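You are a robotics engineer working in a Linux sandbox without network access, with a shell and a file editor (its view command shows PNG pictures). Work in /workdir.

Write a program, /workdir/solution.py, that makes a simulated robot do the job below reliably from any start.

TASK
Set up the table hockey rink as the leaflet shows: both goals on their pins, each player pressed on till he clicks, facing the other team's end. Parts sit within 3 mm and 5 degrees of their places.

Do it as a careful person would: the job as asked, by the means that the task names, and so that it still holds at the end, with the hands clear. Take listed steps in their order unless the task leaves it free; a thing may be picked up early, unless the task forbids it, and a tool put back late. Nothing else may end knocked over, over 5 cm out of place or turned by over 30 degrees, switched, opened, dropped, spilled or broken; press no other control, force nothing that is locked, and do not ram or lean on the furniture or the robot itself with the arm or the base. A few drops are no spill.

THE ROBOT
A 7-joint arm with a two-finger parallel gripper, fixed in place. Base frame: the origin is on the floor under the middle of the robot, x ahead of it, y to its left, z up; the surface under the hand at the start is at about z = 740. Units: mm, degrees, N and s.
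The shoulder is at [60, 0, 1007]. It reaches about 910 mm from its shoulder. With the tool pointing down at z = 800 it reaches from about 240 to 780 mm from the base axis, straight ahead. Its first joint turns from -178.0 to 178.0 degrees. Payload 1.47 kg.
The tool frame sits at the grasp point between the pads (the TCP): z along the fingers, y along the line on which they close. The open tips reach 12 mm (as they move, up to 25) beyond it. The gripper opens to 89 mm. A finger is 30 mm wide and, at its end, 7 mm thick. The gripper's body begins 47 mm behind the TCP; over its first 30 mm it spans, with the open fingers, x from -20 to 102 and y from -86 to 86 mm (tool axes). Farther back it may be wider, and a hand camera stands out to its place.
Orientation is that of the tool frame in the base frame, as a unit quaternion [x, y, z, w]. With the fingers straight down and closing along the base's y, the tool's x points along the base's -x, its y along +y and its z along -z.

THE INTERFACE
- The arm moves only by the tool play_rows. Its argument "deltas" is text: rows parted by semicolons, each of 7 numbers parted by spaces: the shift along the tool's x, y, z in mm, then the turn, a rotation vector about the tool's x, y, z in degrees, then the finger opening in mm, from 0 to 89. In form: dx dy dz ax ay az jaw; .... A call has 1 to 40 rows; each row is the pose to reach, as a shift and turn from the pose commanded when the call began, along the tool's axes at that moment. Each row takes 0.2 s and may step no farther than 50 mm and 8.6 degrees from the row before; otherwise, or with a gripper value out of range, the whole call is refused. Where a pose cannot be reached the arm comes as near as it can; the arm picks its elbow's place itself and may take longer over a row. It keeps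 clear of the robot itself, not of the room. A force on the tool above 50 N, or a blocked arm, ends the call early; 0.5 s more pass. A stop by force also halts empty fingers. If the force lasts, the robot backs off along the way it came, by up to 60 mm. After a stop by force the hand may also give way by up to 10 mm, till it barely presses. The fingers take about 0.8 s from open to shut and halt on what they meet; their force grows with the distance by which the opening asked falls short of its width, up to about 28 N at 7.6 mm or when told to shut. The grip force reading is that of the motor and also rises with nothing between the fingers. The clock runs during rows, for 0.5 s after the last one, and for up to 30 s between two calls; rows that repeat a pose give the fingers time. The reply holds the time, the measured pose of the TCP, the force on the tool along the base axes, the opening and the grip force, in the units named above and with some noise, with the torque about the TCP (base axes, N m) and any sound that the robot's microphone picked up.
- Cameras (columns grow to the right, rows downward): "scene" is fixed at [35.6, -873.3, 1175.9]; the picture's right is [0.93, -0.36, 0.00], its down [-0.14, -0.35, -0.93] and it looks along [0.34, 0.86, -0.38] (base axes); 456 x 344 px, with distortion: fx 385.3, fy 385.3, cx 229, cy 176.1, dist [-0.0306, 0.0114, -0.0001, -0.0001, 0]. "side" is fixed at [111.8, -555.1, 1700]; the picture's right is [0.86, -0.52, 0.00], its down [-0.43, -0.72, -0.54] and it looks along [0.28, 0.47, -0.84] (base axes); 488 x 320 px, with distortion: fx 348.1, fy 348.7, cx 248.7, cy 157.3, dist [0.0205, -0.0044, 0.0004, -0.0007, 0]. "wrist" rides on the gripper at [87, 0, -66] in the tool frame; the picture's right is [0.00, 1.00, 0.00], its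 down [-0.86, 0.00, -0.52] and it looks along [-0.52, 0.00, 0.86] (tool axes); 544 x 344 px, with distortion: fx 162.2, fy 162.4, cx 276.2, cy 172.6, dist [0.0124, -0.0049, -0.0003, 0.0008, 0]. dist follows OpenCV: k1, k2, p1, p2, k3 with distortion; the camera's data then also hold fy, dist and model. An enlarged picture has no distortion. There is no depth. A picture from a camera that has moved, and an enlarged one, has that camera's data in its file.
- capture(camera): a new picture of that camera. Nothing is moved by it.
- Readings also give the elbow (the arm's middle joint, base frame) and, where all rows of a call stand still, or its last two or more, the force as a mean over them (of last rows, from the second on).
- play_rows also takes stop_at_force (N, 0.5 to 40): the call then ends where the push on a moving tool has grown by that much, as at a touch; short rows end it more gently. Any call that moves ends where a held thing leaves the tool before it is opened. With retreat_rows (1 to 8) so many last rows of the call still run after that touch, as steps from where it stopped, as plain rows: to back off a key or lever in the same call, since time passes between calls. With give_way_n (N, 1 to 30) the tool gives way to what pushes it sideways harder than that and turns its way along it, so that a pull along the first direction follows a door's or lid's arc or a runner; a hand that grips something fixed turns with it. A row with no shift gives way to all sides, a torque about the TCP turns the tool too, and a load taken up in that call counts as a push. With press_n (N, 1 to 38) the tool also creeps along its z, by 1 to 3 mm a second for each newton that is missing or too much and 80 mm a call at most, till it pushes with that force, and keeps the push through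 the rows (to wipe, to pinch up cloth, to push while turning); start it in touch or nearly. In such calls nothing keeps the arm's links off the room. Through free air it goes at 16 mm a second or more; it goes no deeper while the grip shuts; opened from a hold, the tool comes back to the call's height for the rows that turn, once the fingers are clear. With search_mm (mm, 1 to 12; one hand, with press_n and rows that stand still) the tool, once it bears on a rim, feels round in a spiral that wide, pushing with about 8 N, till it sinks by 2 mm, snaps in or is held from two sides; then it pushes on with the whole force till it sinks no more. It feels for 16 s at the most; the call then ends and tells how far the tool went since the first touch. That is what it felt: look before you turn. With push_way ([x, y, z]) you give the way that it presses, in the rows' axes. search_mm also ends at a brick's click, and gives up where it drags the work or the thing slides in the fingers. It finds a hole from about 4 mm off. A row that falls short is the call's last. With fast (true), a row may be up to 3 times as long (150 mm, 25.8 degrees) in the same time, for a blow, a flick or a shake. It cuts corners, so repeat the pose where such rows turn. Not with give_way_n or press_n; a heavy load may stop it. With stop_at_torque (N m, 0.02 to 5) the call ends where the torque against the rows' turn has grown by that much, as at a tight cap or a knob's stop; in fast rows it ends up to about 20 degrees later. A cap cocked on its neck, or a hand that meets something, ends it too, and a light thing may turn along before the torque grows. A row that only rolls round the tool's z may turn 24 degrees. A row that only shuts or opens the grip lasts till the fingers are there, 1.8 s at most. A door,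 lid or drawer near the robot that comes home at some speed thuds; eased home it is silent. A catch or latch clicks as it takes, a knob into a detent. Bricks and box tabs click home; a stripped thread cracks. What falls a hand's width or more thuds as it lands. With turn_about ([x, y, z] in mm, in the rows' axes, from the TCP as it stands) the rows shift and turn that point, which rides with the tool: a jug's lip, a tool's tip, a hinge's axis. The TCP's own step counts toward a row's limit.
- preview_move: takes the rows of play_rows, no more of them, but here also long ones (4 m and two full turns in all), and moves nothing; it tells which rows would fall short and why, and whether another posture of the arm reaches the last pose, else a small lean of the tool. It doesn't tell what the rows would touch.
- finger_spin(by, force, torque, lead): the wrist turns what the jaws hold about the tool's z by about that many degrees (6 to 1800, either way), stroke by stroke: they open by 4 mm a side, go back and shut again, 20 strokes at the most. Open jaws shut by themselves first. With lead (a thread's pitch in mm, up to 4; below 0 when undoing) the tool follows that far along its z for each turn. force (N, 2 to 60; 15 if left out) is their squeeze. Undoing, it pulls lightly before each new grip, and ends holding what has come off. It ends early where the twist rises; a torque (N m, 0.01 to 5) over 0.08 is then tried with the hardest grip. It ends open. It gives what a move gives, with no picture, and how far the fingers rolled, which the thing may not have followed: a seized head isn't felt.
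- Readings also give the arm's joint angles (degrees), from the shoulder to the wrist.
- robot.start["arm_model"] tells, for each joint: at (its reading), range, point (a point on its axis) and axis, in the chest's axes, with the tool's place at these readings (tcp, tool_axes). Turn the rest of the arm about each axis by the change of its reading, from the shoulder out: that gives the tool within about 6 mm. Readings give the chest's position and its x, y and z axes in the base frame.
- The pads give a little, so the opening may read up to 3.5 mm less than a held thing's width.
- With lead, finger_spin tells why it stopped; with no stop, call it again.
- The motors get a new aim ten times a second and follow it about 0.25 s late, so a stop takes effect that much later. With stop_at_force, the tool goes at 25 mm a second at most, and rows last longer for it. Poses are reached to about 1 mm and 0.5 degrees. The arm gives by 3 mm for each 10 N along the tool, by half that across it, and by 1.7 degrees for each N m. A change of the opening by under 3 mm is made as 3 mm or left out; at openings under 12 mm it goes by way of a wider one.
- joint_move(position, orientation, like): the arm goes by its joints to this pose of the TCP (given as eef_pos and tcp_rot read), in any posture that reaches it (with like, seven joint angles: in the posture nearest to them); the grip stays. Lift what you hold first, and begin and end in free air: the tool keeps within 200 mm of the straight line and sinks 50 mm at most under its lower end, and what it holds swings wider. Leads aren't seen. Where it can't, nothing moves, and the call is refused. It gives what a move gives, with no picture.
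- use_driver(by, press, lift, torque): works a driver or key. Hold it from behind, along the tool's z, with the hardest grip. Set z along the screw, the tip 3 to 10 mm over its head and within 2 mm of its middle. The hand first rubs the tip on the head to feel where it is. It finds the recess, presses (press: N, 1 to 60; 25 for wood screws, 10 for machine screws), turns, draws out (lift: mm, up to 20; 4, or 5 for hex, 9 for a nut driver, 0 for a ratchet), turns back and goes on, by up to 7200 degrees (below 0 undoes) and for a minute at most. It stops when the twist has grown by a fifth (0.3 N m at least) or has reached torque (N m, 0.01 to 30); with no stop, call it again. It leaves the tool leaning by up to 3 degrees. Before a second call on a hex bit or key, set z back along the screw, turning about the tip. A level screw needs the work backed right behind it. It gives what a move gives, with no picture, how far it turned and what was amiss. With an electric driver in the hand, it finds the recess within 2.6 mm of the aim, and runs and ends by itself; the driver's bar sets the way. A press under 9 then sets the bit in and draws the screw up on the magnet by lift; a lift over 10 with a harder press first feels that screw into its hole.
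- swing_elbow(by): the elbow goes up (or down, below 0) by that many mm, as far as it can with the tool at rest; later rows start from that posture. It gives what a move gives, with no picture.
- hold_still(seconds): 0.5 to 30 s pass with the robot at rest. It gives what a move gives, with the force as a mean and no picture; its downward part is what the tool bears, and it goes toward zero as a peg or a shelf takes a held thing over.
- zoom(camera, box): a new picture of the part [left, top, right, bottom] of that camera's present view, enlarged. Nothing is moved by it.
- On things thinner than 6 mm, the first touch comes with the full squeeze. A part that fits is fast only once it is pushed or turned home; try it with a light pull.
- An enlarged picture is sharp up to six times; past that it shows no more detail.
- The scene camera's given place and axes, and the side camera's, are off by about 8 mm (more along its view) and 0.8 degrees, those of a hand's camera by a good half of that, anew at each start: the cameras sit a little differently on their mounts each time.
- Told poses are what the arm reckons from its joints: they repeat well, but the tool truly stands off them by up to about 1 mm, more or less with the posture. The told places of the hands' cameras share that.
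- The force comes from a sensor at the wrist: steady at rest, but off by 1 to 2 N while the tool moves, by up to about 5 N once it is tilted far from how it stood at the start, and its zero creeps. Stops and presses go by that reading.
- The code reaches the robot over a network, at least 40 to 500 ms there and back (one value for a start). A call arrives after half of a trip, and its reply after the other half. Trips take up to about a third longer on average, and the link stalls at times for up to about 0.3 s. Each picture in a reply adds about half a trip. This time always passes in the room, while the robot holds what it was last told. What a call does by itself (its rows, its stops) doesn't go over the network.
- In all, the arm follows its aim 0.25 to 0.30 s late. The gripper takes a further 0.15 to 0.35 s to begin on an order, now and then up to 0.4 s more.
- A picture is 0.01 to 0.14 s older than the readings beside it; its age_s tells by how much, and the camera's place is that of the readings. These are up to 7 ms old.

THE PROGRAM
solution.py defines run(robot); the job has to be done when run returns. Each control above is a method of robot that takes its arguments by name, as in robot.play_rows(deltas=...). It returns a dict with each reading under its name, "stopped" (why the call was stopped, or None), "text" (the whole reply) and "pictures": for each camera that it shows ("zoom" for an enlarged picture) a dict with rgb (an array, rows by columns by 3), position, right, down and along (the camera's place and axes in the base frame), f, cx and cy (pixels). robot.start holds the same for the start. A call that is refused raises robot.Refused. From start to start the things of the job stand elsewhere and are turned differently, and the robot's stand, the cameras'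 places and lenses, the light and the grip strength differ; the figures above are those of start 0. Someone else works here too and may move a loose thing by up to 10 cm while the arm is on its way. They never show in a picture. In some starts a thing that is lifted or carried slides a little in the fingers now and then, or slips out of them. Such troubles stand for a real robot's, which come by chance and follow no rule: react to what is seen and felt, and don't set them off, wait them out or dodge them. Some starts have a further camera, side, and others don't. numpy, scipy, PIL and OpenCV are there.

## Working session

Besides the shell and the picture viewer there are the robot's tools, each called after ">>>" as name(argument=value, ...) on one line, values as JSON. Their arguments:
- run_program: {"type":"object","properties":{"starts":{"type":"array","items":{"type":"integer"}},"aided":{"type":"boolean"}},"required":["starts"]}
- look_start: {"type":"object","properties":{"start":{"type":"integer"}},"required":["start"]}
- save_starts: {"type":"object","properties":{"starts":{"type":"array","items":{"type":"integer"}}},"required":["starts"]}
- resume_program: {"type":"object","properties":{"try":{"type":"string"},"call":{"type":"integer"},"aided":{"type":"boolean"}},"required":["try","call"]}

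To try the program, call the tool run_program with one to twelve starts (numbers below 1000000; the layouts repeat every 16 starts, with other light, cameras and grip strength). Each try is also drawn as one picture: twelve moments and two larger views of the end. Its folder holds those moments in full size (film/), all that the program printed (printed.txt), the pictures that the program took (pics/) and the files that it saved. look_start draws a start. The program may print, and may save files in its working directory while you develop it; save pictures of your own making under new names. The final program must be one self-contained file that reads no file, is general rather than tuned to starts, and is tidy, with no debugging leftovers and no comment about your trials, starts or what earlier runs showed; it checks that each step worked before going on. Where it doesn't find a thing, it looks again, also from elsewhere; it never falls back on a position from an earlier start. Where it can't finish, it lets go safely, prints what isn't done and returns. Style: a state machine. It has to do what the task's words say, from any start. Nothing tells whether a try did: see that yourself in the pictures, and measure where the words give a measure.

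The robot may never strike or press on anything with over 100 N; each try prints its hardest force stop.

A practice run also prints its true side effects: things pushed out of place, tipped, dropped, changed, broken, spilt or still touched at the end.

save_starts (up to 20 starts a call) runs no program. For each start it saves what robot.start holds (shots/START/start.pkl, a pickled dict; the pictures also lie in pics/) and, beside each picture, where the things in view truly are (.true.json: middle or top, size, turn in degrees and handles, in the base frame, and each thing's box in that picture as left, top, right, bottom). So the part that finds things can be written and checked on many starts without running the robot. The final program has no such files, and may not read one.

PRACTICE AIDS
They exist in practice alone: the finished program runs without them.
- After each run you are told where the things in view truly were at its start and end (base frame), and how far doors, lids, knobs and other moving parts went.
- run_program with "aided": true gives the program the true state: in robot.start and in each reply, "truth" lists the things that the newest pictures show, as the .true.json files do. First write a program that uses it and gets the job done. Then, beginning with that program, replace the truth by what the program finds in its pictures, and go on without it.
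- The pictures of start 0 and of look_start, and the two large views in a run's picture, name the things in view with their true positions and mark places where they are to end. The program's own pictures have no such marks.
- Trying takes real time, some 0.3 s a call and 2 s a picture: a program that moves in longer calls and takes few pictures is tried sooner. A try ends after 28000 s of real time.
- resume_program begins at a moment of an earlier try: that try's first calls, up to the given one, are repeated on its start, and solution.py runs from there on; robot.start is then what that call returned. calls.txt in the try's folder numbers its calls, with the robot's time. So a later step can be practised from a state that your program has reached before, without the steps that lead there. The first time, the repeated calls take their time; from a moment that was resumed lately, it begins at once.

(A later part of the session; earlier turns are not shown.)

```bash
cd /workdir && wc -l src/* && cat src/70_job.py
```

```text
   13 src/00_head.py
   69 src/10_geometry.py
  130 src/20_shapes.py
  113 src/25_kit.py
  180 src/30_view.py
  117 src/35_search.py
  220 src/40_arm.py
  134 src/45_eye.py
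  131 src/50_world.py
  204 src/60_plan.py
  466 src/70_job.py
 1777 total
# ---------------------------------------------------------------- the job

TABLE_HEIGHT, LOOK_HEIGHT, MOST_TRIES, MOST_SETBACKS = 740.0, 300.0, 12, 40
MAIN_STATIONS = ((-370, 110), (-370, -120), (0, -205), (370, -120), (370, 110))
MORE_STATIONS = ((200, 215), (-200, 215), (-130, 0), (130, 0), (-190, -215), (190, -215),
                 (540, 0), (-540, 0), (520, 240), (-520, 240), (480, -260), (-480, -260))
TIGHT_GAP = 20.0
GRIP_PUSH, HEAD_PUSH, GOAL_PUSH, MOST_PRESSES = 19.0, 45.0, 7.0, 3


class Job:
    """The state machine: each state is a method that returns the next state."""

    def __init__(self, robot):
        self.robot = robot
        self.arm = Arm(robot)
        self.eye = Eye(robot, self.arm)
        self.world = World(self.arm.chain)
        self.place = self.part = self.grasp = self.load = self.aimed_at = None
        self.setbacks = self.presses = 0

    def run(self):
        state = self.find_rink
        while state:
            try:
                state = state()
            except (Setback, self.robot.Refused) as setback:
                print(f"{state.__name__}: {setback}")
                self.setbacks += 1
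                state = self.after_setback(state)

    def after_setback(self, state):
        if state == self.finish:
            return self.report
        if self.world.rink is None or self.setbacks > MOST_SETBACKS:
            return self.finish
        if state in (self.approach, self.take, self.set_down):
            self.world.failed.append(self.aimed_at)
        return self.find_rink if state in (self.find_rink, self.calibrate, self.find_leaflet) else self.recover

    # ---- moving and looking

    def go(self, pose, opening=None):
        """Travels over everything to the pose, with the load if there is one."""
        if opening is not None:
            self.arm.opening = opening
        if self.arm.is_turned_over and not self.load:
            self.retire(twist_of(pose))
        try:
            self.travel(pose)
        except Shortfall:
            self.retire(twist_of(pose))
            self.travel(pose)
        self.arm.raise_elbow()

    def travel(self, pose):
        """Goes fast where there is room, and slowly and by feel where there is little."""
        arm = self.arm
        opening = max(arm.opening, min(arm.width, WIDE_OPEN))
        way = route(self.world, arm.pose, pose, opening, self.load)
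        if way is None:
            raise Shortfall("there is no free way")
        path = subdivide([arm.pose, *way], 30 if self.load else 45, 7.5, sweep=True)
        tight = self.world.clearance(path, opening, load=self.load) < TIGHT_GAP
        for guarded, stretch in itertools.groupby(zip(tight, path), key=lambda entry: entry[0]):
            arm.follow([step for _, step in stretch], guarded)
        arm.settle(pose, 2.5)

    def retire(self, twist):
        """Rises out of a tight spot and takes the plain elbow-up posture high over the table."""
        arm, height = self.arm, self.world.table + 300
        angle = np.clip(bearing(arm.pose[:3, 3]), -120, 120)
        spot = around_base(angle, 420, height)
        try:
            self.travel(at(pointing_down(angle + twist_of(arm.pose)), spot))
        except Shortfall:
            arm.play(subdivide([arm.pose, raised(arm.pose, np.clip(height - arm.pose[2, 3], 0, 140))], 20, 7))
        with contextlib.suppress(self.robot.Refused):
            arm.jump(at(pointing_down(angle + np.clip(twist, -150, 150)), spot))
        arm.play([arm.pose])

    def visit(self, point, height=LOOK_HEIGHT):
        self.go(viewpoint(self.world, self.eye.in_tool, point, height), WIDE_OPEN)

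    def scan(self):
        """Brings the list of loose parts up to date with what the camera sees from here."""
        world, view = self.world, self.eye.look()
        world.loose = [part for part in world.loose if view.steepness(part.middle) < 45
                       or not is_gone(world.blank_around(view, part.middle, part), part)]
        while blobs := world.blobs(view):
            colour, point, mask = blobs[0]
            view.free[mask] = 0
            world.unclear = [other for other in world.unclear if np.linalg.norm(other - point) > 40]
            if any(np.linalg.norm(other - point) < 15 for other in world.unknown):
                continue
            part = self.identify(point, colour) if view.steepness(point) > 52 else None
            if part and part.trusted:
                world.loose.append(part)
            elif view.steepness(point) > 75:
                world.unknown.append(point)
            else:
                world.unclear.append(point)
        world.unclear = [point for point in world.unclear
                         if all(np.linalg.norm(part.middle - point) > 45 for part in world.loose)]

    def identify(self, point, colour):
        view = self.world.blank_around(self.eye.look(point, 140), point)
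        kinds = [kind for kind in KINDS.values() if kind.colour == colour]
        return recognise(view, kinds, point, float(self.world.level(point)), 30)

    def look_again(self, part):
        """Refines a loose part's pose from close by; tells whether it is still where it was."""
        world, before = self.world, part.pose
        view = world.blank_around(self.eye.look(part.middle, 120), part.middle, part)
        fit = refine(view, part.kind, part.pose, float(world.level(part.middle)))
        if fit.trusted and np.abs(to_steps(inverse(before) @ fit.pose) / (1, 1, 1, 3, 3, 4)).max() < 6:
            part.pose = fit.pose
            return True
        world.loose.remove(part)
        return False

    def rink_has_moved(self, view):
        """Checks the rink's pose against the view, and follows it if it has been moved."""
        world, before = self.world, self.world.rink
        view = world.blank_parts(view.fork())
        pose, support = fit_pose(MARKINGS, world.rink, [view], (6, 3, 1.5), flat_prior(world.rink, 0))
        if support < 0.3:
            found, found_support = search_rink(view, world.ice)
            if found_support > support + 0.15:
                world.rink = found
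        elif np.abs(to_steps(inverse(world.rink) @ pose)).max() > 2.5:
            world.rink = pose
        return world.rink is not before

    def check_grip(self):
        if self.arm.width < 4:
            self.load = None
            raise Setback("the fingers are empty")

    def measure_load(self, view):
        """Finds how the load sits in the fingers, also if it has slid; returns the support of the fit."""
        load, shape = self.load, self.load.kind.shape

        def fit(guess):
            return track(shape, self.arm.pose @ guess, view, lambda pose: to_steps(
                inverse(self.arm.pose) @ pose @ inverse(guess)) * (0.1, 0.2, 0.1, 0.2, 0.1, 0.2))

        pose, support = fit(load.pose)
        if support < 0.45:
            slides = itertools.product((0, -6, 6), (0, 7, 14), (0, -14, 14))
            other = max((fit(shift(x, 0, z + 12) @ turn(EY, tilt) @ shift(0, 0, -12) @ load.pose) for x, z, tilt in slides),
                        key=lambda result: result[1])
            pose, support = other if other[1] > support + 0.08 else (pose, support)
        if support > 0.3:
            load.pose = inverse(self.arm.pose) @ pose
        return support

    def look_at_load(self, extent):
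        self.check_grip()
        return self.eye.look(apply(self.arm.pose @ self.load.pose, self.load.kind.shape.middle), extent)

    def carry(self, pose):
        """Brings the load to a tool pose over the rink and checks both the rink and the load from there."""
        self.go(pose)
        view = self.look_at_load(400)
        view.blank(apply(self.arm.pose @ self.load.pose, self.load.kind.shape.corners), 3)
        if self.rink_has_moved(view):
            raise Setback("the rink has been moved")
        self.measure_load(self.look_at_load(110))

    def let_go(self, back=45.0):
        self.arm.grip(min(self.arm.width + 18, WIDE_OPEN))
        self.load = None
        self.arm.move(self.arm.pose @ shift(0, 0, -back), step=12)

    # ---- states: getting to know the table

    def find_rink(self):
        for angle, distance in ((20, 380), (-15, 400), (55, 400), (-55, 400), (95, 400), (-95, 400)):
            self.arm.jump(at(pointing_down(angle, 20), around_base(angle, distance, 1140)))
            self.arm.play([self.arm.pose])
            rink, _ = search_rink(self.eye.look(), TABLE_HEIGHT + ICE_HEIGHT)
            _, support = fit_pose(MARKINGS, rink, [self.eye.look(rink[:3, 3], 330)], (9, 5, 3), lambda pose: [])
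            if support > 0.3:
                self.world.rink = rink
                return self.calibrate
        raise Setback("the rink is not to be seen")

    def calibrate(self):
        world, eye, views = self.world, self.eye, []
        behind = world.behind
        for x, twist, lean, height in ((0, 0, 20, 300), (-60, -90, 25, 220), (-100, -80, -10, 190),
                                       (100, 80, -10, 190), (60, 90, 35, 220)):
            point = apply(behind, (x, 0, 0))
            tool = pointing_down(bearing(point) + twist, lean)
            aim = (tool @ eye.told @ turn(EX, 12))[:3, 2]
            spot = point - aim * height / -aim[2] - apply(tool, eye.told[:3, 3])
            self.go(first_free(world, [at(tool, spot + back * behind[:3, 1]) for back in (0, -40, 40, -80, 80, -120, 120)]))
            views.append(eye.look(point, 330))
            world.rink = eye.calibrate(views, world.rink, (14, 9, 5, 3))
        world.rink = eye.calibrate(views, world.rink, (2, 1.5, 1, 0.8))
        if sum(team_ends(view, world.rink) for view in views) < 0:
            world.rink = world.rink @ turn(EZ, 180)
        eye.balance_on(views, world.rink)
        return self.find_leaflet

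    def find_leaflet(self):
        """Till the leaflet is found, the arm keeps out of the whole strip behind the rink."""
        world = self.world
        for side in (0, 150, -150):
            tool = world.behind @ shift(side, 0, 260) @ pointing_down(90, 38)
            self.go(first_free(world, [shift(back * world.behind[:3, 1]) @ tool for back in (0, -40, 40, -80, 80)]))
            leaflet, clearness = search_leaflet(self.eye.look(), world.behind)
            if clearness > 0.45:
                world.leaflet = leaflet
                break
        return self.survey

    def survey(self):
        self.search(MAIN_STATIONS, lambda: False)
        self.search(MORE_STATIONS, lambda: len(self.world.loose) + len(self.world.seated) >= len(self.world.places))
        return self.choose

    def search(self, stations, enough):
        """Scans from above the stations, and above what was unclear, till there is enough."""
        world = self.world
        points, visits = [apply(world.behind, (x, y, 14 - ICE_HEIGHT)) for x, y in stations], 0
        while points and not enough():
            follow = stations is not MAIN_STATIONS and world.unclear and visits < 12
            if follow:
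                world.unclear.sort(key=lambda point: np.linalg.norm(point - world.rink[:3, 3]))
                point, visits = world.unclear.pop(0), visits + 1
            else:
                point = points.pop(0)
            self.visit(point, 240 if follow else LOOK_HEIGHT)
            self.scan()
            world.unclear = [other for other in world.unclear if np.linalg.norm(other - point) > 40]

    # ---- states: one part after another

    def candidates(self, place):
        return [part for part in self.world.loose if part.kind is place.kind]

    def choose(self):
        world = self.world
        waiting = [place for place in world.places if not place.done]
        if not waiting:
            return self.final_check
        waiting = [place for place in waiting if place.step == waiting[0].step and place.tries < MOST_TRIES]
        if not waiting:
            return self.finish
        if not any(self.candidates(place) for place in waiting):
            world.unknown = []
            self.scan()
            self.search(((0, 0),) + MAIN_STATIONS + MORE_STATIONS, lambda: any(self.candidates(place) for place in waiting))
        pairs = [(place, part) for place in waiting for part in self.candidates(place)]
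        pairs.sort(key=lambda pair: (world.level(pair[1].middle) < world.ice, pair[0].tries,
                                     np.linalg.norm(pair[1].middle - (world.rink @ pair[0].pose)[:3, 3])))
        for self.place, self.part in pairs:
            self.grasp = plan_grasp(world, self.part, self.place)
            if self.grasp:
                self.place.tries += 1
                return self.approach
        for place in waiting:
            place.tries += MOST_TRIES // 3
        raise Setback(f"no {waiting[0].kind.name} can be taken" if pairs else f"no {waiting[0].kind.name} is to be seen")

    def approach(self):
        world, part = self.world, self.part
        for _ in range(3):
            self.aimed_at = self.grasp.tool
            self.go(self.grasp.approach, self.grasp.opening)
            if not self.look_again(part):
                self.visit(part.middle, 240)
                self.scan()
                return self.choose
            self.scan()
            if part not in world.loose:
                return self.choose
            self.grasp = plan_grasp(world, part, self.place, self.arm.pose)
            if not self.grasp:
                return self.choose
            if self.arm.is_at(self.grasp.approach, 16):
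                return self.take
        return self.choose

    def take(self):
        arm, grasp = self.arm, self.grasp
        arm.opening, self.aimed_at = grasp.opening, grasp.tool
        arm.move(grasp.approach, step=15, within=1.0)
        touched = arm.feel(grasp.tool, force=5, step=6)
        if touched and not arm.is_at(grasp.tool, 3):
            arm.move(grasp.approach, step=15)
            self.world.loose.remove(self.part)
            raise Setback("something is in the way of the fingers")
        if not touched and not arm.is_at(grasp.tool, 1.2):
            arm.feel(grasp.tool, force=5, step=2)
        short = arm.pose[2, 3] - grasp.tool[2, 3]
        self.load = Load(grasp.load.kind, inverse(raised(grasp.tool, short)) @ grasp.tool @ grasp.load.pose)
        self.world.loose.remove(self.part)
        arm.grip(0)
        self.check_grip()
        arm.move(raised(arm.pose, LIFT), step=12)
        self.measure_load(self.look_at_load(110))
        return self.carry_to_pins if grasp.purpose == SEAT else self.set_down

    def set_down(self):
        """Stands or lays the load on a free part of the ice or, failing that, back where it was."""
        arm, world, load, purpose = self.arm, self.world, self.load, self.grasp.purpose
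        pose = staging_pose(world, load, resting_attitude(load, self.grasp.tool, purpose), min(arm.width + 18, WIDE_OPEN))
        if pose is None:
            world.failed.append(self.grasp.tool)
            purpose, pose = SHIFT, self.grasp.tool @ load.pose
        self.aimed_at, spot = pose @ inverse(load.pose), apply(pose, load.kind.shape.middle)
        self.carry(raised(self.aimed_at, 35))
        pose = resting_pose(load.kind.shape, resting_attitude(load, arm.pose, purpose), spot, float(world.level(spot)))
        tool = pose @ inverse(load.pose)
        arm.move(raised(tool, 25), step=10)
        if not arm.feel(raised(tool, 7), force=2.5, step=4):
            arm.feel(raised(arm.pose, -22), force=2.5, step=1)
        self.check_grip()
        world.loose.append(Part(load.kind, shift(arm.pose[:2, 3] - tool[:2, 3], 0) @ pose))
        self.let_go()
        return self.choose

    def carry_to_pins(self):
        self.carry(raised(self.world.rink @ self.place.pose @ inverse(self.load.pose), 70))
        return self.seat

    def aim(self):
        """Hovers with the load just over its pins; returns the pose that it is to have on them."""
        arm, world, load = self.arm, self.world, self.load
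        target = world.rink @ self.place.pose
        for _ in range(3):
            hover = raised(target @ inverse(load.pose), PIN_HEIGHT + 8)
            arm.move(at(hover, np.r_[hover[:2, 3], max(hover[2, 3], arm.pose[2, 3])]), hover, step=12)
            view = self.look_at_load(170)
            self.measure_load(view)
            view.blank(apply(arm.pose @ load.pose, load.kind.shape.corners), 2)
            around = fit_pose(MARKINGS, world.rink, [world.blank_parts(view)], (3, 1.5, 0.8), flat_prior(world.rink, 0.5))
            target = (around[0] if around[1] > 0.25 else world.rink) @ self.place.pose
            error = to_steps(inverse(raised(target, PIN_HEIGHT + 8)) @ arm.pose @ load.pose)
            if np.linalg.norm(error[:3]) < 4 and np.linalg.norm(error[3:]) < 2.5:
                break
        return target

    def offset(self, target):
        """Where the load's foot is from where it should be, in base axes."""
        return (self.arm.pose @ self.load.pose)[:3, 3] - target[:3, 3]

    def seat(self):
        arm, load = self.arm, self.load
        for dodge in ((0, 0), (0, 0), (1.5, 0), (-1.5, 0), (0, 1.5), (0, -1.5)):
            target = self.aim() @ shift(*dodge, 0)
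            arm.move(raised(target @ inverse(load.pose), PIN_HEIGHT + 5), step=5, within=1.0)
            arm.clicks = self.presses = 0
            home = shift(-self.offset(target)) @ arm.pose
            arm.feel(raised(home, PIN_HEIGHT + 3), raised(home, -3), force=5, step=1.5)
            self.check_grip()
            if self.offset(target)[2] < 6:
                return self.press_in_grip
            arm.move(raised(arm.pose, 10), step=5)
        return self.set_down

    def push(self, force, depth):
        """Pushes down in steps till a click, this force or this depth, and takes the push back.

        A sideways load jams the pin and the arm yields outward as it pushes, so each step also steers."""
        arm = self.arm
        start, total, at_full = arm.pose[:3, 3], np.zeros(3), 0
        inward = -turn(EZ, bearing(start))[:2, 0]
        for _ in range(24):
            if arm.clicks or at_full > 2 or arm.pose[2, 3] < start[2] - depth:
                break
            down = np.clip((force - arm.force[2]) / 1.6, 0, 2.5)
            aside = arm.force[:2] / 8 - (arm.pose[:2, 3] - start[:2])
            step = np.r_[0.28 * down * inward + np.clip(0.7 * aside, -1.2, 1.2), -down]
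            arm.nudge(step)
            total, at_full = total + step, at_full + (down < 1)
        if total[2] < 0:
            arm.nudge(-total * np.clip(1 + (start[2] - arm.pose[2, 3] - 1) / total[2], 0, 1))

    def press_in_grip(self):
        self.push(GOAL_PUSH if self.load.kind.is_goal else GRIP_PUSH, 7)
        self.let_go()
        return self.inspect

    def press_on_head(self):
        """Presses with the tips of the shut fingers, for a player that needs more than the grip holds."""
        arm = self.arm
        self.presses += 1
        head = apply(self.world.rink @ self.place.pose, (0, 0, PLAYER_HEIGHT + tip_length(0)))
        tool = at(pointing_down(yaw_of(arm.pose)), head)
        arm.opening = 0
        arm.move(raised(tool, 20), step=12)
        arm.grip(0)
        arm.move(raised(tool, 8), step=5, within=1.2)
        if arm.feel(raised(tool, -5), force=3, step=1):
            self.push(HEAD_PUSH, 7)
        arm.move(raised(arm.pose, 20), step=5)
        arm.grip(42)
        return self.inspect

    def inspect(self):
        """A player can no longer be turned once he has clicked, so the measure is stricter before."""
        world, place, fast = self.world, self.place, self.arm.clicks > 0
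        target = world.rink @ place.pose
        view = world.blank_parts(self.eye.look(apply(target, place.kind.shape.middle), 130), margin=0.5)
        pose, support = track(place.kind.shape, target, view,
                              lambda other: to_steps(inverse(target) @ other) * (0.1, 0.1, 0.5, 1, 1, 0))
        if support < 0.3:
            raise Setback(f"the {place} is not to be seen")
        error = to_steps(inverse(target) @ pose)
        away, turned = np.linalg.norm(error.reshape(2, 3), axis=1)
        if fast or place.kind.is_goal:
            place.done = away < 3 and turned < 5
        elif away < 4 and abs(error[5]) < 2 + place.tries / 6 and self.presses < MOST_PRESSES:
            return self.press_on_head
        if place.done:
            print(f"{place}: set")
        else:
            world.loose.append(Part(place.kind, pose))
        return self.choose

    def recover(self):
        arm = self.arm
        if self.load and arm.width > 4:
            arm.move(raised(arm.pose, 30), step=10)
            self.measure_load(self.look_at_load(110))
            return self.set_down
        self.load = None
        lost = np.r_[arm.pose[:2, 3], self.world.ice]
        arm.opening = min(max(arm.opening, 40), WIDE_OPEN)
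        arm.play(subdivide([arm.pose, arm.pose @ shift(0, 0, -40)], 12, 7))
        self.world.unknown = []
        self.visit(lost)
        self.scan()
        return self.choose

    # ---- states: the end

    def final_check(self):
        world = self.world
        self.visit(world.rink[:3, 3])
        view = self.eye.look(world.rink[:3, 3], 330)
        self.rink_has_moved(view)
        for place in world.places:
            place.done = not is_gone(view, Part(place.kind, world.rink @ place.pose))
        return self.finish if all(place.done for place in world.places) else self.choose

    def finish(self):
        arm = self.arm
        if self.load:
            arm.feel(at(arm.pose, np.r_[arm.pose[:2, 3], self.world.table]), force=3, step=4)
            self.let_go()
        if self.world.rink is not None:
            self.visit(self.world.rink[:3, 3])
        return self.report

    def report(self):
        missing = [str(place) for place in self.world.places if not place.done]
        print("Not done: " + "; ".join(missing) if missing else "The rink is set up.")


def run(robot):
    Job(robot).run()
```

```bash
cd /workdir && cat src/00_head.py src/10_geometry.py src/20_shapes.py src/25_kit.py
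```

```text
"""Sets up a table hockey rink: goals, goalies, red skaters, blue skaters, in the leaflet's order."""

import contextlib
import copy
import itertools
from dataclasses import dataclass
from functools import partial

import cv2
import numpy as np
from scipy.spatial import ConvexHull, cKDTree
from scipy.spatial.transform import Rotation

# ---------------------------------------------------------------- rigid transforms

EX, EY, EZ = np.eye(3)


def unit(v):
    v = np.asarray(v, float)
    return v / np.linalg.norm(v)


def wrap(angle):
    return (angle + 180.0) % 360.0 - 180.0


def heading(v):
    return np.degrees(np.arctan2(v[1], v[0]))


def angle_between(a, b):
    return np.degrees(np.arccos(np.clip(unit(a) @ unit(b), -1.0, 1.0)))


def shift(*offset):
    pose = np.eye(4)
    pose[:3, 3] = np.hstack(offset)
    return pose


def turn(axis, degrees=1.0):
    pose = np.eye(4)
    pose[:3, :3] = Rotation.from_rotvec(np.radians(degrees) * np.asarray(axis, float)).as_matrix()
    return pose


def from_steps(steps):
    """Pose from a shift in mm and a rotation vector in degrees."""
    return shift(steps[:3]) @ turn(steps[3:6])


def to_steps(pose):
    return np.r_[pose[:3, 3], Rotation.from_matrix(pose[:3, :3]).as_rotvec(degrees=True)]


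def inverse(pose):
    result = np.eye(4)
    result[:3, :3] = pose[:3, :3].T
    result[:3, 3] = -pose[:3, :3].T @ pose[:3, 3]
    return result


def apply(pose, points):
    return np.asarray(points, float) @ pose[:3, :3].T + pose[:3, 3]


def at(pose, position):
    """The same orientation at another position."""
    result = pose.copy()
    result[:3, 3] = position
    return result


def raised(pose, by):
    return shift(0, 0, by) @ pose


def ramp(value, zero, one):
    return np.clip((value - zero) / (one - zero), 0.0, 1.0)


# ---------------------------------------------------------------- shapes

RED, BLUE, BLACK, WHITE, STICK, CREASE, SKIN, NET, BACKGROUND = range(9)


def block(centre, size, pitch=0.0, bevel=0.0):
    """Corners of a box with bevelled edges that leans forward by pitch."""
    signs = np.array(list(itertools.product((-1, 1), repeat=3)))
    half = np.asarray(size, float) / 2
    corners = np.vstack([signs * (half - bevel * (1 - axis)) for axis in np.eye(3)]) if bevel else signs * half
    return apply(shift(centre) @ turn(EY, pitch), corners)


def rod(start, end, radius, sides=12):
    start, end = np.asarray(start, float), np.asarray(end, float)
    along = unit(end - start)
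    first = unit(np.cross(along, EY if abs(along[1]) < 0.9 else EX))
    angles = 2 * np.pi * (np.arange(sides) + 0.5) / sides
    ring = radius * (np.outer(np.cos(angles), first) + np.outer(np.sin(angles), np.cross(along, first)))
    return np.vstack([start + ring, end + ring])


def ball(centre, radius, count=90):
    k = np.arange(count) + 0.5
    height, angle = 1 - 2 * k / count, np.pi * (1 + 5 ** 0.5) * k
    across = np.sqrt(1 - height ** 2)
    return centre + radius * np.column_stack([across * np.cos(angle), across * np.sin(angle), height])


def segment(start, end, spacing=6.0):
    return np.linspace(start, end, int(np.linalg.norm(np.subtract(end, start)) / spacing) + 2)


class Shape:
    """A rigid thing made of coloured convex solids, each given as (colour, corners)."""

    def __init__(self, solids):
        self.solids = solids
        self.colours = np.array([colour for colour, _ in solids])
        self.corners = np.vstack([corners for _, corners in solids])
        self.first_corner = np.cumsum([0] + [len(corners) for _, corners in solids[:-1]])
        self.centres = np.array([corners.mean(0) for _, corners in solids])
        self.box = np.array([self.corners.min(0), self.corners.max(0)])
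        self.middle = self.box.mean(0)
        planes = [np.unique(ConvexHull(corners).equations.round(5), axis=0) for _, corners in solids]
        self.planes = np.vstack(planes).astype(np.float32)
        self.first_plane = np.cumsum([0] + [len(p) for p in planes[:-1]])

    def filling(self, spacing):
        """Points of a grid that lie in the shape or just on it."""
        axes = [np.linspace(low, high, int((high - low) / spacing) + 2) for low, high in self.box.T]
        grid = np.stack(np.meshgrid(*axes), -1).reshape(-1, 3).astype(np.float32)
        outside = np.maximum.reduceat(grid @ self.planes[:, :3].T + self.planes[:, 3], self.first_plane, axis=1)
        return grid[outside.min(1) < 0.35 * spacing]

    def depths(self, eye, targets):
        """Where each ray from eye (0) through a target (1) enters each solid; inf if it misses."""
        slope = (targets - eye).astype(np.float32) @ self.planes[:, :3].T
        crossing = -(self.planes[:, :3] @ eye.astype(np.float32) + self.planes[:, 3]) / (slope + 1e-9)
        enter = np.maximum.reduceat(np.where(slope < 0, crossing, -np.inf), self.first_plane, axis=1)
        leave = np.minimum.reduceat(np.where(slope >= 0, crossing, np.inf), self.first_plane, axis=1)
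        return np.where((enter < leave) & (leave > 0), enter, np.inf)

    def edges(self, in_camera, spacing=1.2):
        """Visible outline points, a step outward from each, and the colours inside and outside.

        A net gives none: its mesh repeats itself and would mislead a fit."""
        eye = inverse(in_camera)[:3, 3]
        points, outward, owner = [], [], []
        for index, (_, corners) in enumerate(self.solids):
            seen = apply(in_camera, corners)
            if seen[:, 2].min() < 5:
                return np.zeros((0, 3)), np.zeros((0, 3)), np.zeros(0, int), np.zeros(0, int)
            flat = seen[:, :2] / seen[:, 2:] * seen[:, 2].mean()
            hull = cv2.convexHull(flat.astype(np.float32), returnPoints=False)[:, 0]
            following = np.roll(hull, -1)
            lengths = np.linalg.norm(flat[following] - flat[hull], axis=1)
            ends = np.cumsum(lengths)
            marks = np.arange(spacing / 2, ends[-1], spacing)
            side = np.searchsorted(ends, marks)
            a, b = corners[hull[side]], corners[following[side]]
            normal = np.cross(b - a, a - eye)
            points.append(b + (a - b) * ((ends[side] - marks) / lengths[side])[:, None])
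            outward.append(normal / np.linalg.norm(normal, axis=1, keepdims=True))
            owner.append(np.full(len(marks), index))
        points, outward, owner = np.vstack(points), np.vstack(outward), np.concatenate(owner)
        inside = self.depths(eye, points - 0.15 * outward)
        keep = (inside.argmin(1) == owner) & np.isfinite(inside.min(1))
        points, outward, inner = points[keep], outward[keep], self.colours[owner[keep]]
        outside = self.depths(eye, points + 0.6 * outward)
        outer = np.where(np.isfinite(outside.min(1)), self.colours[outside.argmin(1)], BACKGROUND)
        keep = (inner != outer) & (inner != NET)
        return points[keep], outward[keep], inner[keep], outer[keep]


class Markings:
    """Flat convex patches (colour, outline) in the plane z = 0; later ones cover earlier ones."""

    def __init__(self, patches, spacing=2.5):
        self.patches = patches
        self.middle = np.zeros(3)
        points, outward, colours = [], [], []
        for index, (colour, outline) in enumerate(patches):
            covers = [other.astype(np.float32) for _, other in patches[index + 1:]]
            for a, b in zip(outline, np.roll(outline, -1, axis=0)):
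                count = max(1, round(np.linalg.norm(b - a) / spacing))
                for point in a + np.outer((np.arange(count) + 0.5) / count, b - a):
                    if all(cv2.pointPolygonTest(cover, tuple(point), True) < -2 for cover in covers):
                        points.append(np.r_[point, 0])
                        outward.append(unit([b[1] - a[1], a[0] - b[0], 0]))
                        colours.append(colour)
        self.points, self.outward, self.colours = np.array(points), np.array(outward), np.array(colours)

    def edges(self, in_camera):
        keep = apply(in_camera, self.points)[:, 2] > 20
        along = np.cross(EZ, self.outward[keep])
        normal = np.cross(along, inverse(in_camera)[:3, 3] - self.points[keep])
        normal /= np.linalg.norm(normal, axis=1, keepdims=True)
        return self.points[keep], normal, self.colours[keep], np.full(keep.sum(), BACKGROUND)


def disc(x, y, radius, sides=24):
    angles = 2 * np.pi * np.arange(sides) / sides
    return np.column_stack([x + radius * np.cos(angles), y + radius * np.sin(angles)])


def strip(x0, x1, y0, y1):
    return np.array([(x0, y0), (x1, y0), (x1, y1), (x0, y1)], float)


# ---------------------------------------------------------------- the kit (mm; x is the way a part faces)

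ICE_HEIGHT, BOARD_HEIGHT, PIN_HEIGHT = 34.3, 19.7, 15.0
RINK_HALF, ICE_HALF, CORNER_CUT = np.array([240.0, 135.0]), np.array([235.0, 130.0]), 30.0
GOAL_LINE, POST_SPREAD, GOALIE_LINE = 180.0, 32.0, 158.0
RED_SKATER_PINS = ((85.0, 98.0), (-85.0, 50.0), (-35.0, -15.0))
RED_SKATER_GROOVES = ((0.0, 190.0), (-150.0, -30.0), (-90.0, -12.0))
RED_PINS = RED_SKATER_PINS + ((-GOALIE_LINE, 0.0),)
SIDES = ((1, RED), (-1, BLUE))
PLAYER_HEIGHT = 63.0
LEAFLET_WIDTH, LEAFLET_LENGTH, LEAFLET_LEAN = 420.0, 297.0, 27.0


def rink_markings():
    """The print on the ice; red defends the end at negative x."""
    lines, tops = [(RED, strip(-2, 2, -120, 120))], []
    for side, team in SIDES:
        lines += [(CREASE, side * disc(-177.5, 0, 37, 48)), (BLUE, side * strip(60, 64, -120, 120)),
                  (RED, side * strip(-GOAL_LINE - 1.15, -GOAL_LINE + 1.15, -120, 120))]
        tops.append((BLACK, side * strip(-GOALIE_LINE - 1.9, -GOALIE_LINE + 1.9, -22, 22)))
        for (_, y), (x0, x1) in zip(RED_SKATER_PINS, RED_SKATER_GROOVES):
            tops.append((BLACK, side * strip(x0, x1, y - 1.9, y + 1.9)))
        tops += [(team, side * disc(x, y, 8)) for x, y in RED_PINS]
        tops += [(BLACK, side * disc(-GOAL_LINE, y, 5.1, 12)) for y in (POST_SPREAD, -POST_SPREAD)]
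    return Markings(lines + tops)


def rink_handles():
    return [(team, rod((-side * 241, side * y, -17), (-side * 291, side * y, -17), 6.5))
            for side, team in SIDES for y in (98, 50, 0, -50)]


def rink_obstacles():
    """Points on the boards, the handles and the pins."""
    points = []
    for x, y in itertools.product((-1, 1), repeat=2):
        sign = np.array([x, y])
        for a, b in ((RINK_HALF * (0, 1), RINK_HALF), (RINK_HALF * (1, 0), RINK_HALF)):
            points += [segment((*sign * a, z), (*sign * b, z)) for z in (BOARD_HEIGHT, 6, -8, -22)]
        rim = (ICE_HALF * (0, 1), ICE_HALF - (CORNER_CUT, 0), ICE_HALF - (0, CORNER_CUT), ICE_HALF * (1, 0))
        for a, b in zip(rim, rim[1:]):
            points += [segment((*sign * a, z), (*sign * b, z)) for z in (BOARD_HEIGHT, 7)]
    for _, corners in rink_handles():
        points += [segment(a, b) for a, b in zip(corners[:12:2], corners[12::2])]
    for (side, _), (x, y) in itertools.product(SIDES, RED_PINS + ((-GOAL_LINE, POST_SPREAD), (-GOAL_LINE, -POST_SPREAD))):
        points += [np.c_[side * disc(x, y, radius, 4), np.full(4, z)] for radius, z in ((5, 2), (2, 8), (2, PIN_HEIGHT))]
    return np.vstack(points)


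def player_shape(team, goalie):
    solids = [(BLACK, rod((0, 0, 0), (0, 0, 3.7), 10.8, 20)), (BLACK, rod((0, 0, 3), (0, 0, 18), 6.1)),
              (BLACK, block((0, 0, 22.6), (12.2, 17.4, 11.1), bevel=1.7)),
              (team, block((-0.2, 0, 38.7), (12.9, 19.2, 21.2), bevel=2.2)),
              (WHITE, block((-0.2, 0, 32.3), (14.7, 20.8, 3), bevel=0.8)),
              (WHITE if goalie else team, ball((0.1, 0, 56.6), 6.5)), (SKIN, ball((1.9, 0, 54.7), 6.1, 40))]
    for shoulder, elbow, wrist in (((0, -9.5, 45.9), (5.6, -9.6, 38.6), (11, -3, 29.7)),
                                   ((0, 9.6, 45.8), (5.5, 9.7, 37.9), (11.1, 3.3, 35.7))):
        solids += [(team, rod(shoulder, elbow, 2.9, 8)), (team, rod(elbow, wrist, 2.9, 8))]
    if goalie:
        solids += [(WHITE, block((8.9, y, 14.8), (5.9, 8.9, 21.4), bevel=1.2)) for y in (-5.1, 5.1)]
        solids += [(STICK, rod((11.1, 4, 38.5), (16.6, -7.6, 5.9), 1.3, 6)),
                   (STICK, block((16.9, 1.4, 4.5), (2.2, 20.8, 6.3)))]
    else:
        for y in (-5.4, 5.4):
            solids += [(team, rod((0, y, 3), (0, y, 18), 3.6, 10)), (WHITE, rod((0, y, 9.4), (0, y, 11.5), 4, 10))]
        solids += [(STICK, rod((11, 4, 38.6), (24.5, -8.2, 2.7), 1.3, 6)),
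                   (STICK, block((24, -0.9, 3.5), (2.2, 15.8, 4.5)))]
    return Shape(solids)


def goal_shape():
    solids = [(RED, rod((0, -POST_SPREAD, 41.4), (0, POST_SPREAD, 41.4), 3.1)),
              (RED, block((-34, 0, 1.6), (2.8, 66, 3))),
              (NET, block((-19, 0, 41.8), (30.4, 64.6, 1.2))), (NET, block((-33.6, 0, 22.7), (1.2, 64.6, 39.4)))]
    for y in (-POST_SPREAD, POST_SPREAD):
        solids += [(RED, rod((0, y, 10), (0, y, 44), 3.5)), (RED, rod((0, y, 0.3), (0, y, 14.4), 5)),
                   (RED, block((-17, y, 1.6), (34, 2.8, 3))), (NET, block((-19.2, 0.99 * y, 22.7), (30, 1.2, 39.4)))]
    return Shape(solids)


class Kind:
    """A sort of part, with the ways it can lie, where it is held, and where the TCP is to seat it."""

    def __init__(self, name, colour, shape, attitudes, waist, crown):
        self.name, self.colour, self.shape, self.attitudes = name, colour, shape, attitudes
        self.waist, self.crown = np.array(waist, float), np.array(crown, float)
        self.is_goal = name == "goal"
        self.filling = shape.filling(4.5)


def make_kinds():
    player_attitudes = [np.eye(4)] + [turn(EY, 90) @ turn(EZ, roll) for roll in range(0, 360, 45)]
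    goal_attitudes = [turn(EY, a) for a in (0, 90, 180, 270)] + [turn(EX, a) for a in (90, 270)]
    kinds = [Kind("goal", RED, goal_shape(), goal_attitudes, (-19, 0, 32), (-20, 0, 42))]
    for (team, colour), role in itertools.product((("red", RED), ("blue", BLUE)), ("goalie", "skater")):
        shape = player_shape(colour, role == "goalie")
        kinds.append(Kind(f"{team} {role}", colour, shape, player_attitudes, (2, 0, 45), (2, 0, 55)))
    return {kind.name: kind for kind in kinds}


def leaflet_steps():
    """The leaflet's steps in order, each a list of (kind, pose on the rink)."""
    ends = {"red": np.eye(4), "blue": turn(EZ, 180)}
    steps = [[(KINDS["goal"], end @ shift(-GOAL_LINE, 0, 0)) for end in ends.values()],
             [(KINDS[f"{team} goalie"], end @ shift(-GOALIE_LINE, 0, 0)) for team, end in ends.items()]]
    return steps + [[(KINDS[f"{team} skater"], end @ shift(x, y, 0)) for x, y in RED_SKATER_PINS]
                    for team, end in ends.items()]


KINDS = make_kinds()
MARKINGS = rink_markings()
HANDLES = rink_handles()
RINK_OBSTACLES = rink_obstacles()
```

```bash
cd /workdir && cat src/30_view.py src/35_search.py
```

```text
# ---------------------------------------------------------------- pictures

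class View:
    """An undistorted picture of the hand camera, with a map of how well each pixel fits each colour."""

    def __init__(self, picture, mount, balance=1.0):
        self.told = camera_pose(picture)
        self.pose = self.told @ mount
        self.focal = float(picture["f"])
        self.centre = np.array([picture["cx"], picture["cy"]], float)
        self.rgb = cv2.GaussianBlur((picture["rgb"] * np.float32(balance)).astype(np.float32), (0, 0), 0.8)
        self.size = np.array(self.rgb.shape[1::-1])
        self.free = np.ones(self.rgb.shape[:2], np.float32)
        self.maps = colour_maps(self.rgb)

    def cover(self, corners, margin=0.0):
        """Mask of the pixels that a convex solid, grown by the margin, covers."""
        seen = apply(inverse(self.pose), corners)
        front, back = seen[seen[:, 2] > 5], seen[seen[:, 2] <= 5]
        mask = np.zeros(self.free.shape, np.uint8)
        if len(front):
            a, b = np.repeat(front, len(back), 0), np.tile(back, (len(front), 1))
            cut = a + (b - a) * (a[:, 2:] - 5) / (a[:, 2:] - b[:, 2:])
            outline = cv2.convexHull(np.clip(self.pixels(np.r_[front, cut]), -3e4, 3e4).round().astype(np.int32))
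            cv2.fillConvexPoly(mask, outline, 1)
            cv2.polylines(mask, [outline], True, 1, int(min(2 * margin * self.focal / front[:, 2].mean(), 99)) + 1)
        return mask > 0

    def blank(self, corners, margin=0.0):
        self.free[self.cover(corners, margin)] = 0

    def fork(self):
        """The same view, to blank other things in."""
        other = copy.copy(self)
        other.free = self.free.copy()
        return other

    def steepness(self, point):
        return 90 - angle_between(self.pose[:3, 3] - point, EZ)

    def pixels(self, in_camera):
        return self.centre + self.focal * in_camera[..., :2] / np.maximum(in_camera[..., 2:], 1e-3)

    def project(self, points):
        return self.pixels(apply(inverse(self.pose), points))

    def on_level(self, pixels, z):
        """The points at height z that these pixels show."""
        flat = (np.asarray(pixels, float) - self.centre) / self.focal
        rays = np.concatenate([flat, np.ones(flat.shape[:-1] + (1,))], -1) @ self.pose[:3, :3].T
        return self.pose[:3, 3] + rays * ((z - self.pose[2, 3]) / rays[..., 2:])

    def sample(self, image, pixels):
        pixels = np.clip(pixels, -9, 9999).astype(np.float32)
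        return cv2.remap(image, pixels[..., 0], pixels[..., 1], cv2.INTER_LINEAR)


def camera_pose(picture):
    pose = shift(picture["position"])
    axes = np.column_stack([picture["right"], picture["down"], picture["along"]])
    pose[:3, :3] = Rotation.from_matrix(axes).as_matrix()
    return pose


def colour_maps(rgb):
    r, g, b = np.moveaxis(rgb, -1, 0)
    most, least = rgb.max(-1), rgb.min(-1)
    light = max(float(np.percentile(most, 60)), 60.0)
    maps = np.zeros((BACKGROUND + 1,) + r.shape, np.float32)
    maps[RED] = ramp((r - np.maximum(g, b)) / (r + 25), 0.33, 0.55)
    maps[BLUE] = ramp((b - np.maximum(r, g)) / (b + 25), 0.25, 0.42)
    maps[BLACK] = ramp(most / light, 0.6, 0.3) * ramp((most - least) / light, 0.2, 0.08)
    maps[WHITE] = ramp(least / light, 0.45, 0.85) * ramp(least / (most + 1), 0.55, 0.75)
    maps[STICK] = ((ramp((g - b) / light, 0.25, 0.6) + ramp((g - b) / (g + 25), 0.08, 0.26)) / 2
                   * ramp((r - g) / (r + 25), 0.36, 0.26))
    maps[CREASE] = ramp((g - r) / (g + 25), 0.07, 0.2) * ramp((b - g) / (b + 25), 0.36, 0.26) * ramp(b - g, 0, 10)
    maps[NET] = maps[WHITE]
    return maps


@dataclass
class Edges:
    """Outline points of a model and the lines in a picture on which they were found."""
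    view: View
    points: np.ndarray
    normals: np.ndarray
    targets: np.ndarray
    weights: np.ndarray
    mm_per_pixel: np.ndarray
    colours: np.ndarray

    def misses(self, in_camera):
        pixels = self.view.pixels(apply(in_camera, self.points))
        return ((pixels * self.normals).sum(1) - self.targets) * self.mm_per_pixel


def find_edges(view, model, pose, reach):
    """Searches up to reach mm across the model's outline for the change of colour that belongs there."""
    in_camera = inverse(view.pose) @ pose
    points, outward, inner, outer = model.edges(in_camera)
    seen = apply(in_camera, points)
    pixels = view.pixels(seen)
    keep = np.all((pixels > 3) & (pixels < view.size - 4), axis=1)
    keep[keep] = view.free[pixels[keep, 1].astype(int), pixels[keep, 0].astype(int)] > 0
    if keep.sum() < 8:
        return None
    points, outward, inner, outer, seen, pixels = (v[keep] for v in (points, outward, inner, outer, seen, pixels))
    along = view.pixels(apply(in_camera, points + 0.1 * np.cross(outward, points - inverse(in_camera)[:3, 3])
                              / seen[:, 2:])) - pixels
    normals = np.column_stack([along[:, 1], -along[:, 0]]) / np.linalg.norm(along, axis=1, keepdims=True)
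    across = ((view.pixels(apply(in_camera, points + 0.1 * outward)) - pixels) * normals).sum(1)
    normals *= np.sign(across)[:, None]
    mm_per_pixel = 0.1 / np.abs(across)
    step = float(np.clip(0.15 / np.median(mm_per_pixel), 0.5, 1.5))
    span, gap = int(np.ceil(max(reach / np.median(mm_per_pixel), 1.5) / step)), 3
    offsets = step * np.arange(-span - gap, span + gap + 1)
    line = pixels[:, None] + offsets[None, :, None] * normals[:, None]
    rise = np.zeros(line.shape[:2], np.float32)
    for colour in np.unique(np.r_[inner, outer]):
        rise += view.sample(view.maps[colour], line) * ((outer == colour) * 1.0 - (inner == colour))[:, None]
    fitting = np.clip(rise[:, 2 * gap:] - rise[:, :-2 * gap], 0, 1)
    fitting *= view.sample(view.free, line).min(1, keepdims=True) > 0.5 if reach < 1 else 1
    profile = view.sample(view.rgb, line)
    slope = np.linalg.norm(profile[:, 2:] - profile[:, :-2], axis=2)
    score = (fitting + 0.03) * np.sqrt(slope[:, gap - 1:1 - gap])
    score *= np.exp(-0.5 * (offsets[gap:-gap] / (span * step)) ** 2)
    rows, best = np.arange(len(points)), score.argmax(1)
    around = best[:, None] + gap - 1 + np.arange(-2, 3)
    peak = slope[rows[:, None], around]
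    bump = np.maximum(peak - 0.5 * peak.max(1, keepdims=True), 0) + 1e-6
    found = (bump * offsets[around + 1]).sum(1) / bump.sum(1)
    weights = ramp(fitting[rows, best], -0.05, 0.5) * ramp(peak.max(1), 3, 14)
    return Edges(view, points, normals, (pixels * normals).sum(1) + found, weights, mm_per_pixel, inner)


def soften(misses, weights, scale):
    """Weights under which least squares pays little heed to stray edges."""
    return np.sqrt(weights) / (1 + (misses / scale) ** 2)


def solve_step(residuals, count):
    """One Gauss-Newton step from zero."""
    base = residuals(np.zeros(count))
    jacobian = np.column_stack([(residuals(1e-3 * e) - base) / 1e-3 for e in np.eye(count)])
    return np.linalg.lstsq(jacobian, -base, rcond=None)[0]


def moved(pose, steps, pivot):
    """The pose shifted and turned (base axes) about a point of the thing."""
    centre = apply(pose, pivot)
    return shift(centre) @ from_steps(steps) @ shift(-centre) @ pose


def fit_pose(model, pose, views, reaches, prior):
    """Lays the model's outline on the pictures; prior(pose) gives further residuals.

    Returns the pose and the share of the outline that was found where the pose has it."""
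    support = 0.0
    for reach in reaches:
        found = [e for e in (find_edges(view, model, pose, reach) for view in views) if e]
        if not found:
            return pose, 0.0

        def misses(candidate):
            return np.concatenate([e.misses(inverse(e.view.pose) @ candidate) for e in found])

        weights = np.concatenate([e.weights for e in found])
        grain = np.median(np.concatenate([e.mm_per_pixel for e in found]))
        for scale in (1.0, 0.6, 0.4):
            soft = soften(misses(pose), weights, scale * max(reach, 2 * grain))

            def residuals(steps):
                candidate = moved(pose, steps, model.middle)
                return np.r_[soft * misses(candidate), prior(candidate), 0.02 * steps]

            pose = moved(pose, solve_step(residuals, 6), model.middle)
        support = float(np.mean(weights * (np.abs(misses(pose)) < max(0.4, grain))))
    return pose, support


# ---------------------------------------------------------------- finding parts

class Window:
    """The surroundings of a point in a view, resampled to a grain in mm, to try shapes against."""

    def __init__(self, view, point, radius, grain):
        self.view, self.point = view, np.asarray(point, float)
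        self.radius, self.half = int(np.ceil(radius / grain)), int(50 / grain)
        self.anchor = view.project(self.point)
        spread = np.linalg.norm(view.project(self.point + np.eye(3)) - self.anchor, axis=1)
        self.scale = 1 / (grain * spread.max())
        half = self.half + self.radius
        warp = np.c_[self.scale * np.eye(2), half - self.scale * self.anchor]

        def cut(image, blur=0.0):
            image = cv2.GaussianBlur(image, (0, 0), max(0.4, blur / grain) / self.scale)
            return cv2.warpAffine(image, warp, (2 * half + 1, 2 * half + 1))

        grey = view.rgb.mean(2)
        mesh = np.abs(grey - cv2.GaussianBlur(grey, (0, 0), 1.5 / grain / self.scale)) / (grey + 30)
        net = ramp(cut(view.maps[WHITE], 2.0), 0.03, 0.25) * ramp(cut(mesh, 2.0), 0.03, 0.08)
        merits = {colour: 2 * cut(view.maps[colour]) - 1 for colour in (RED, BLUE, BLACK, WHITE)}
        merits.update({STICK: 2 * cut(view.maps[STICK]) - 0.7, NET: 0.6 * (2 * net - 1)})
        self.free = cut(view.free)
        self.merits = {colour: (merit * self.free).astype(np.float32) for colour, merit in merits.items()}

    def paint(self, shape, pose):
        in_camera = inverse(self.view.pose) @ pose
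        flat = (self.view.pixels(apply(in_camera, shape.corners)) - self.anchor) * self.scale + self.half
        solids = np.split((np.clip(flat, -999, 999) * 8).astype(np.int32), shape.first_corner[1:])
        labels = np.full((2 * self.half + 1,) * 2, BACKGROUND, np.uint8)
        for index in np.argsort(-np.linalg.norm(apply(in_camera, shape.centres), axis=1)):
            cv2.fillConvexPoly(labels, cv2.convexHull(solids[index]), int(shape.colours[index]), shift=3)
        return labels

    def match(self, shape, pose):
        """The best overlap of the shape with its colours, and the pixel where it lies."""
        labels = self.paint(shape, pose)
        colours = [colour for colour in self.merits if colour in shape.colours]
        template = np.stack([labels == colour for colour in colours], -1).astype(np.float32)
        merit = np.stack([self.merits[colour] for colour in colours], -1)
        _, best, _, place = cv2.minMaxLoc(cv2.matchTemplate(merit, template, cv2.TM_CCORR))
        return best, self.anchor + (np.array(place) - self.radius) / self.scale


def resting_pose(shape, attitude, point, level):
    """The shape in this attitude on the level, its middle over the point."""
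    middle, lowest = apply(attitude, shape.middle), apply(attitude, shape.corners)[:, 2].min()
    return shift(point[0] - middle[0], point[1] - middle[1], level - lowest) @ attitude


def is_upright(pose, within=10.0):
    return angle_between(pose[:3, 2], EZ) < within


def resting_prior(shape, level, upright):
    def prior(pose):
        if upright:
            return np.r_[3 * (pose[2, 3] - level), 100 * pose[:2, 2]]
        return np.r_[0.7 * (apply(pose, shape.corners)[:, 2].min() - level + 0.7), 0, 0]
    return prior


@dataclass(eq=False)
class Part:
    kind: Kind
    pose: np.ndarray
    support: float = 0.0
    overlap: float = 0.0

    @property
    def middle(self):
        return apply(self.pose, self.kind.shape.middle)

    @property
    def merit(self):
        return max(self.overlap, 1.0) * (0.2 + self.support) ** 2

    @property
    def trusted(self):
        return self.support > 0.4 and self.overlap > 80


def recognise(view, kinds, point, level, radius, finalists=3):
    """The part of one of these kinds that best explains the picture within radius of the point."""
    window = Window(view, np.r_[point[:2], level + 15], radius, 1.5)

    def best_guess(shape, attitude):
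        poses = [resting_pose(shape, turn(EZ, yaw) @ attitude, point, level) for yaw in range(0, 360, 15)]
        (overlap, pixel), pose = max(((window.match(shape, pose), pose) for pose in poses), key=lambda entry: entry[0][0])
        return overlap, shift(view.on_level(pixel, level + 15) - window.point) @ pose

    parts = []
    for kind in kinds:
        guesses = sorted((best_guess(kind.shape, attitude) for attitude in kind.attitudes), key=lambda guess: -guess[0])
        parts += [refine(view, kind, pose, level) for _, pose in guesses[:finalists]]
    return max(parts, key=lambda part: part.merit)


def track(shape, pose, view, prior):
    """Fits a shape that is expected near the pose, with a short and a long reach; the better fit counts."""
    fits = [fit_pose(shape, pose, [view], reaches, prior) for reaches in ((2, 1.5, 1, 0.8), (4, 3, 2, 2, 1.2, 0.8))]
    return max(fits, key=lambda fit: fit[1])


def refine(view, kind, pose, level):
    pose, support = track(kind.shape, pose, view, resting_prior(kind.shape, level, is_upright(pose)))
    overlap, _ = Window(view, apply(pose, kind.shape.middle), 1, 0.6).match(kind.shape, pose)
    return Part(kind, pose, support, overlap * 0.6 ** 2)


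def is_gone(view, part):
    """Whether the picture plainly lacks the part's colour where it should show."""
    window = Window(view, part.middle, 0, 1.0)
    coloured = window.paint(part.kind.shape, part.pose) == part.kind.colour
    seen = window.free[coloured].sum()
    return seen > 0.6 * coloured.sum() and window.merits[part.kind.colour][coloured].sum() < -0.65 * seen
```

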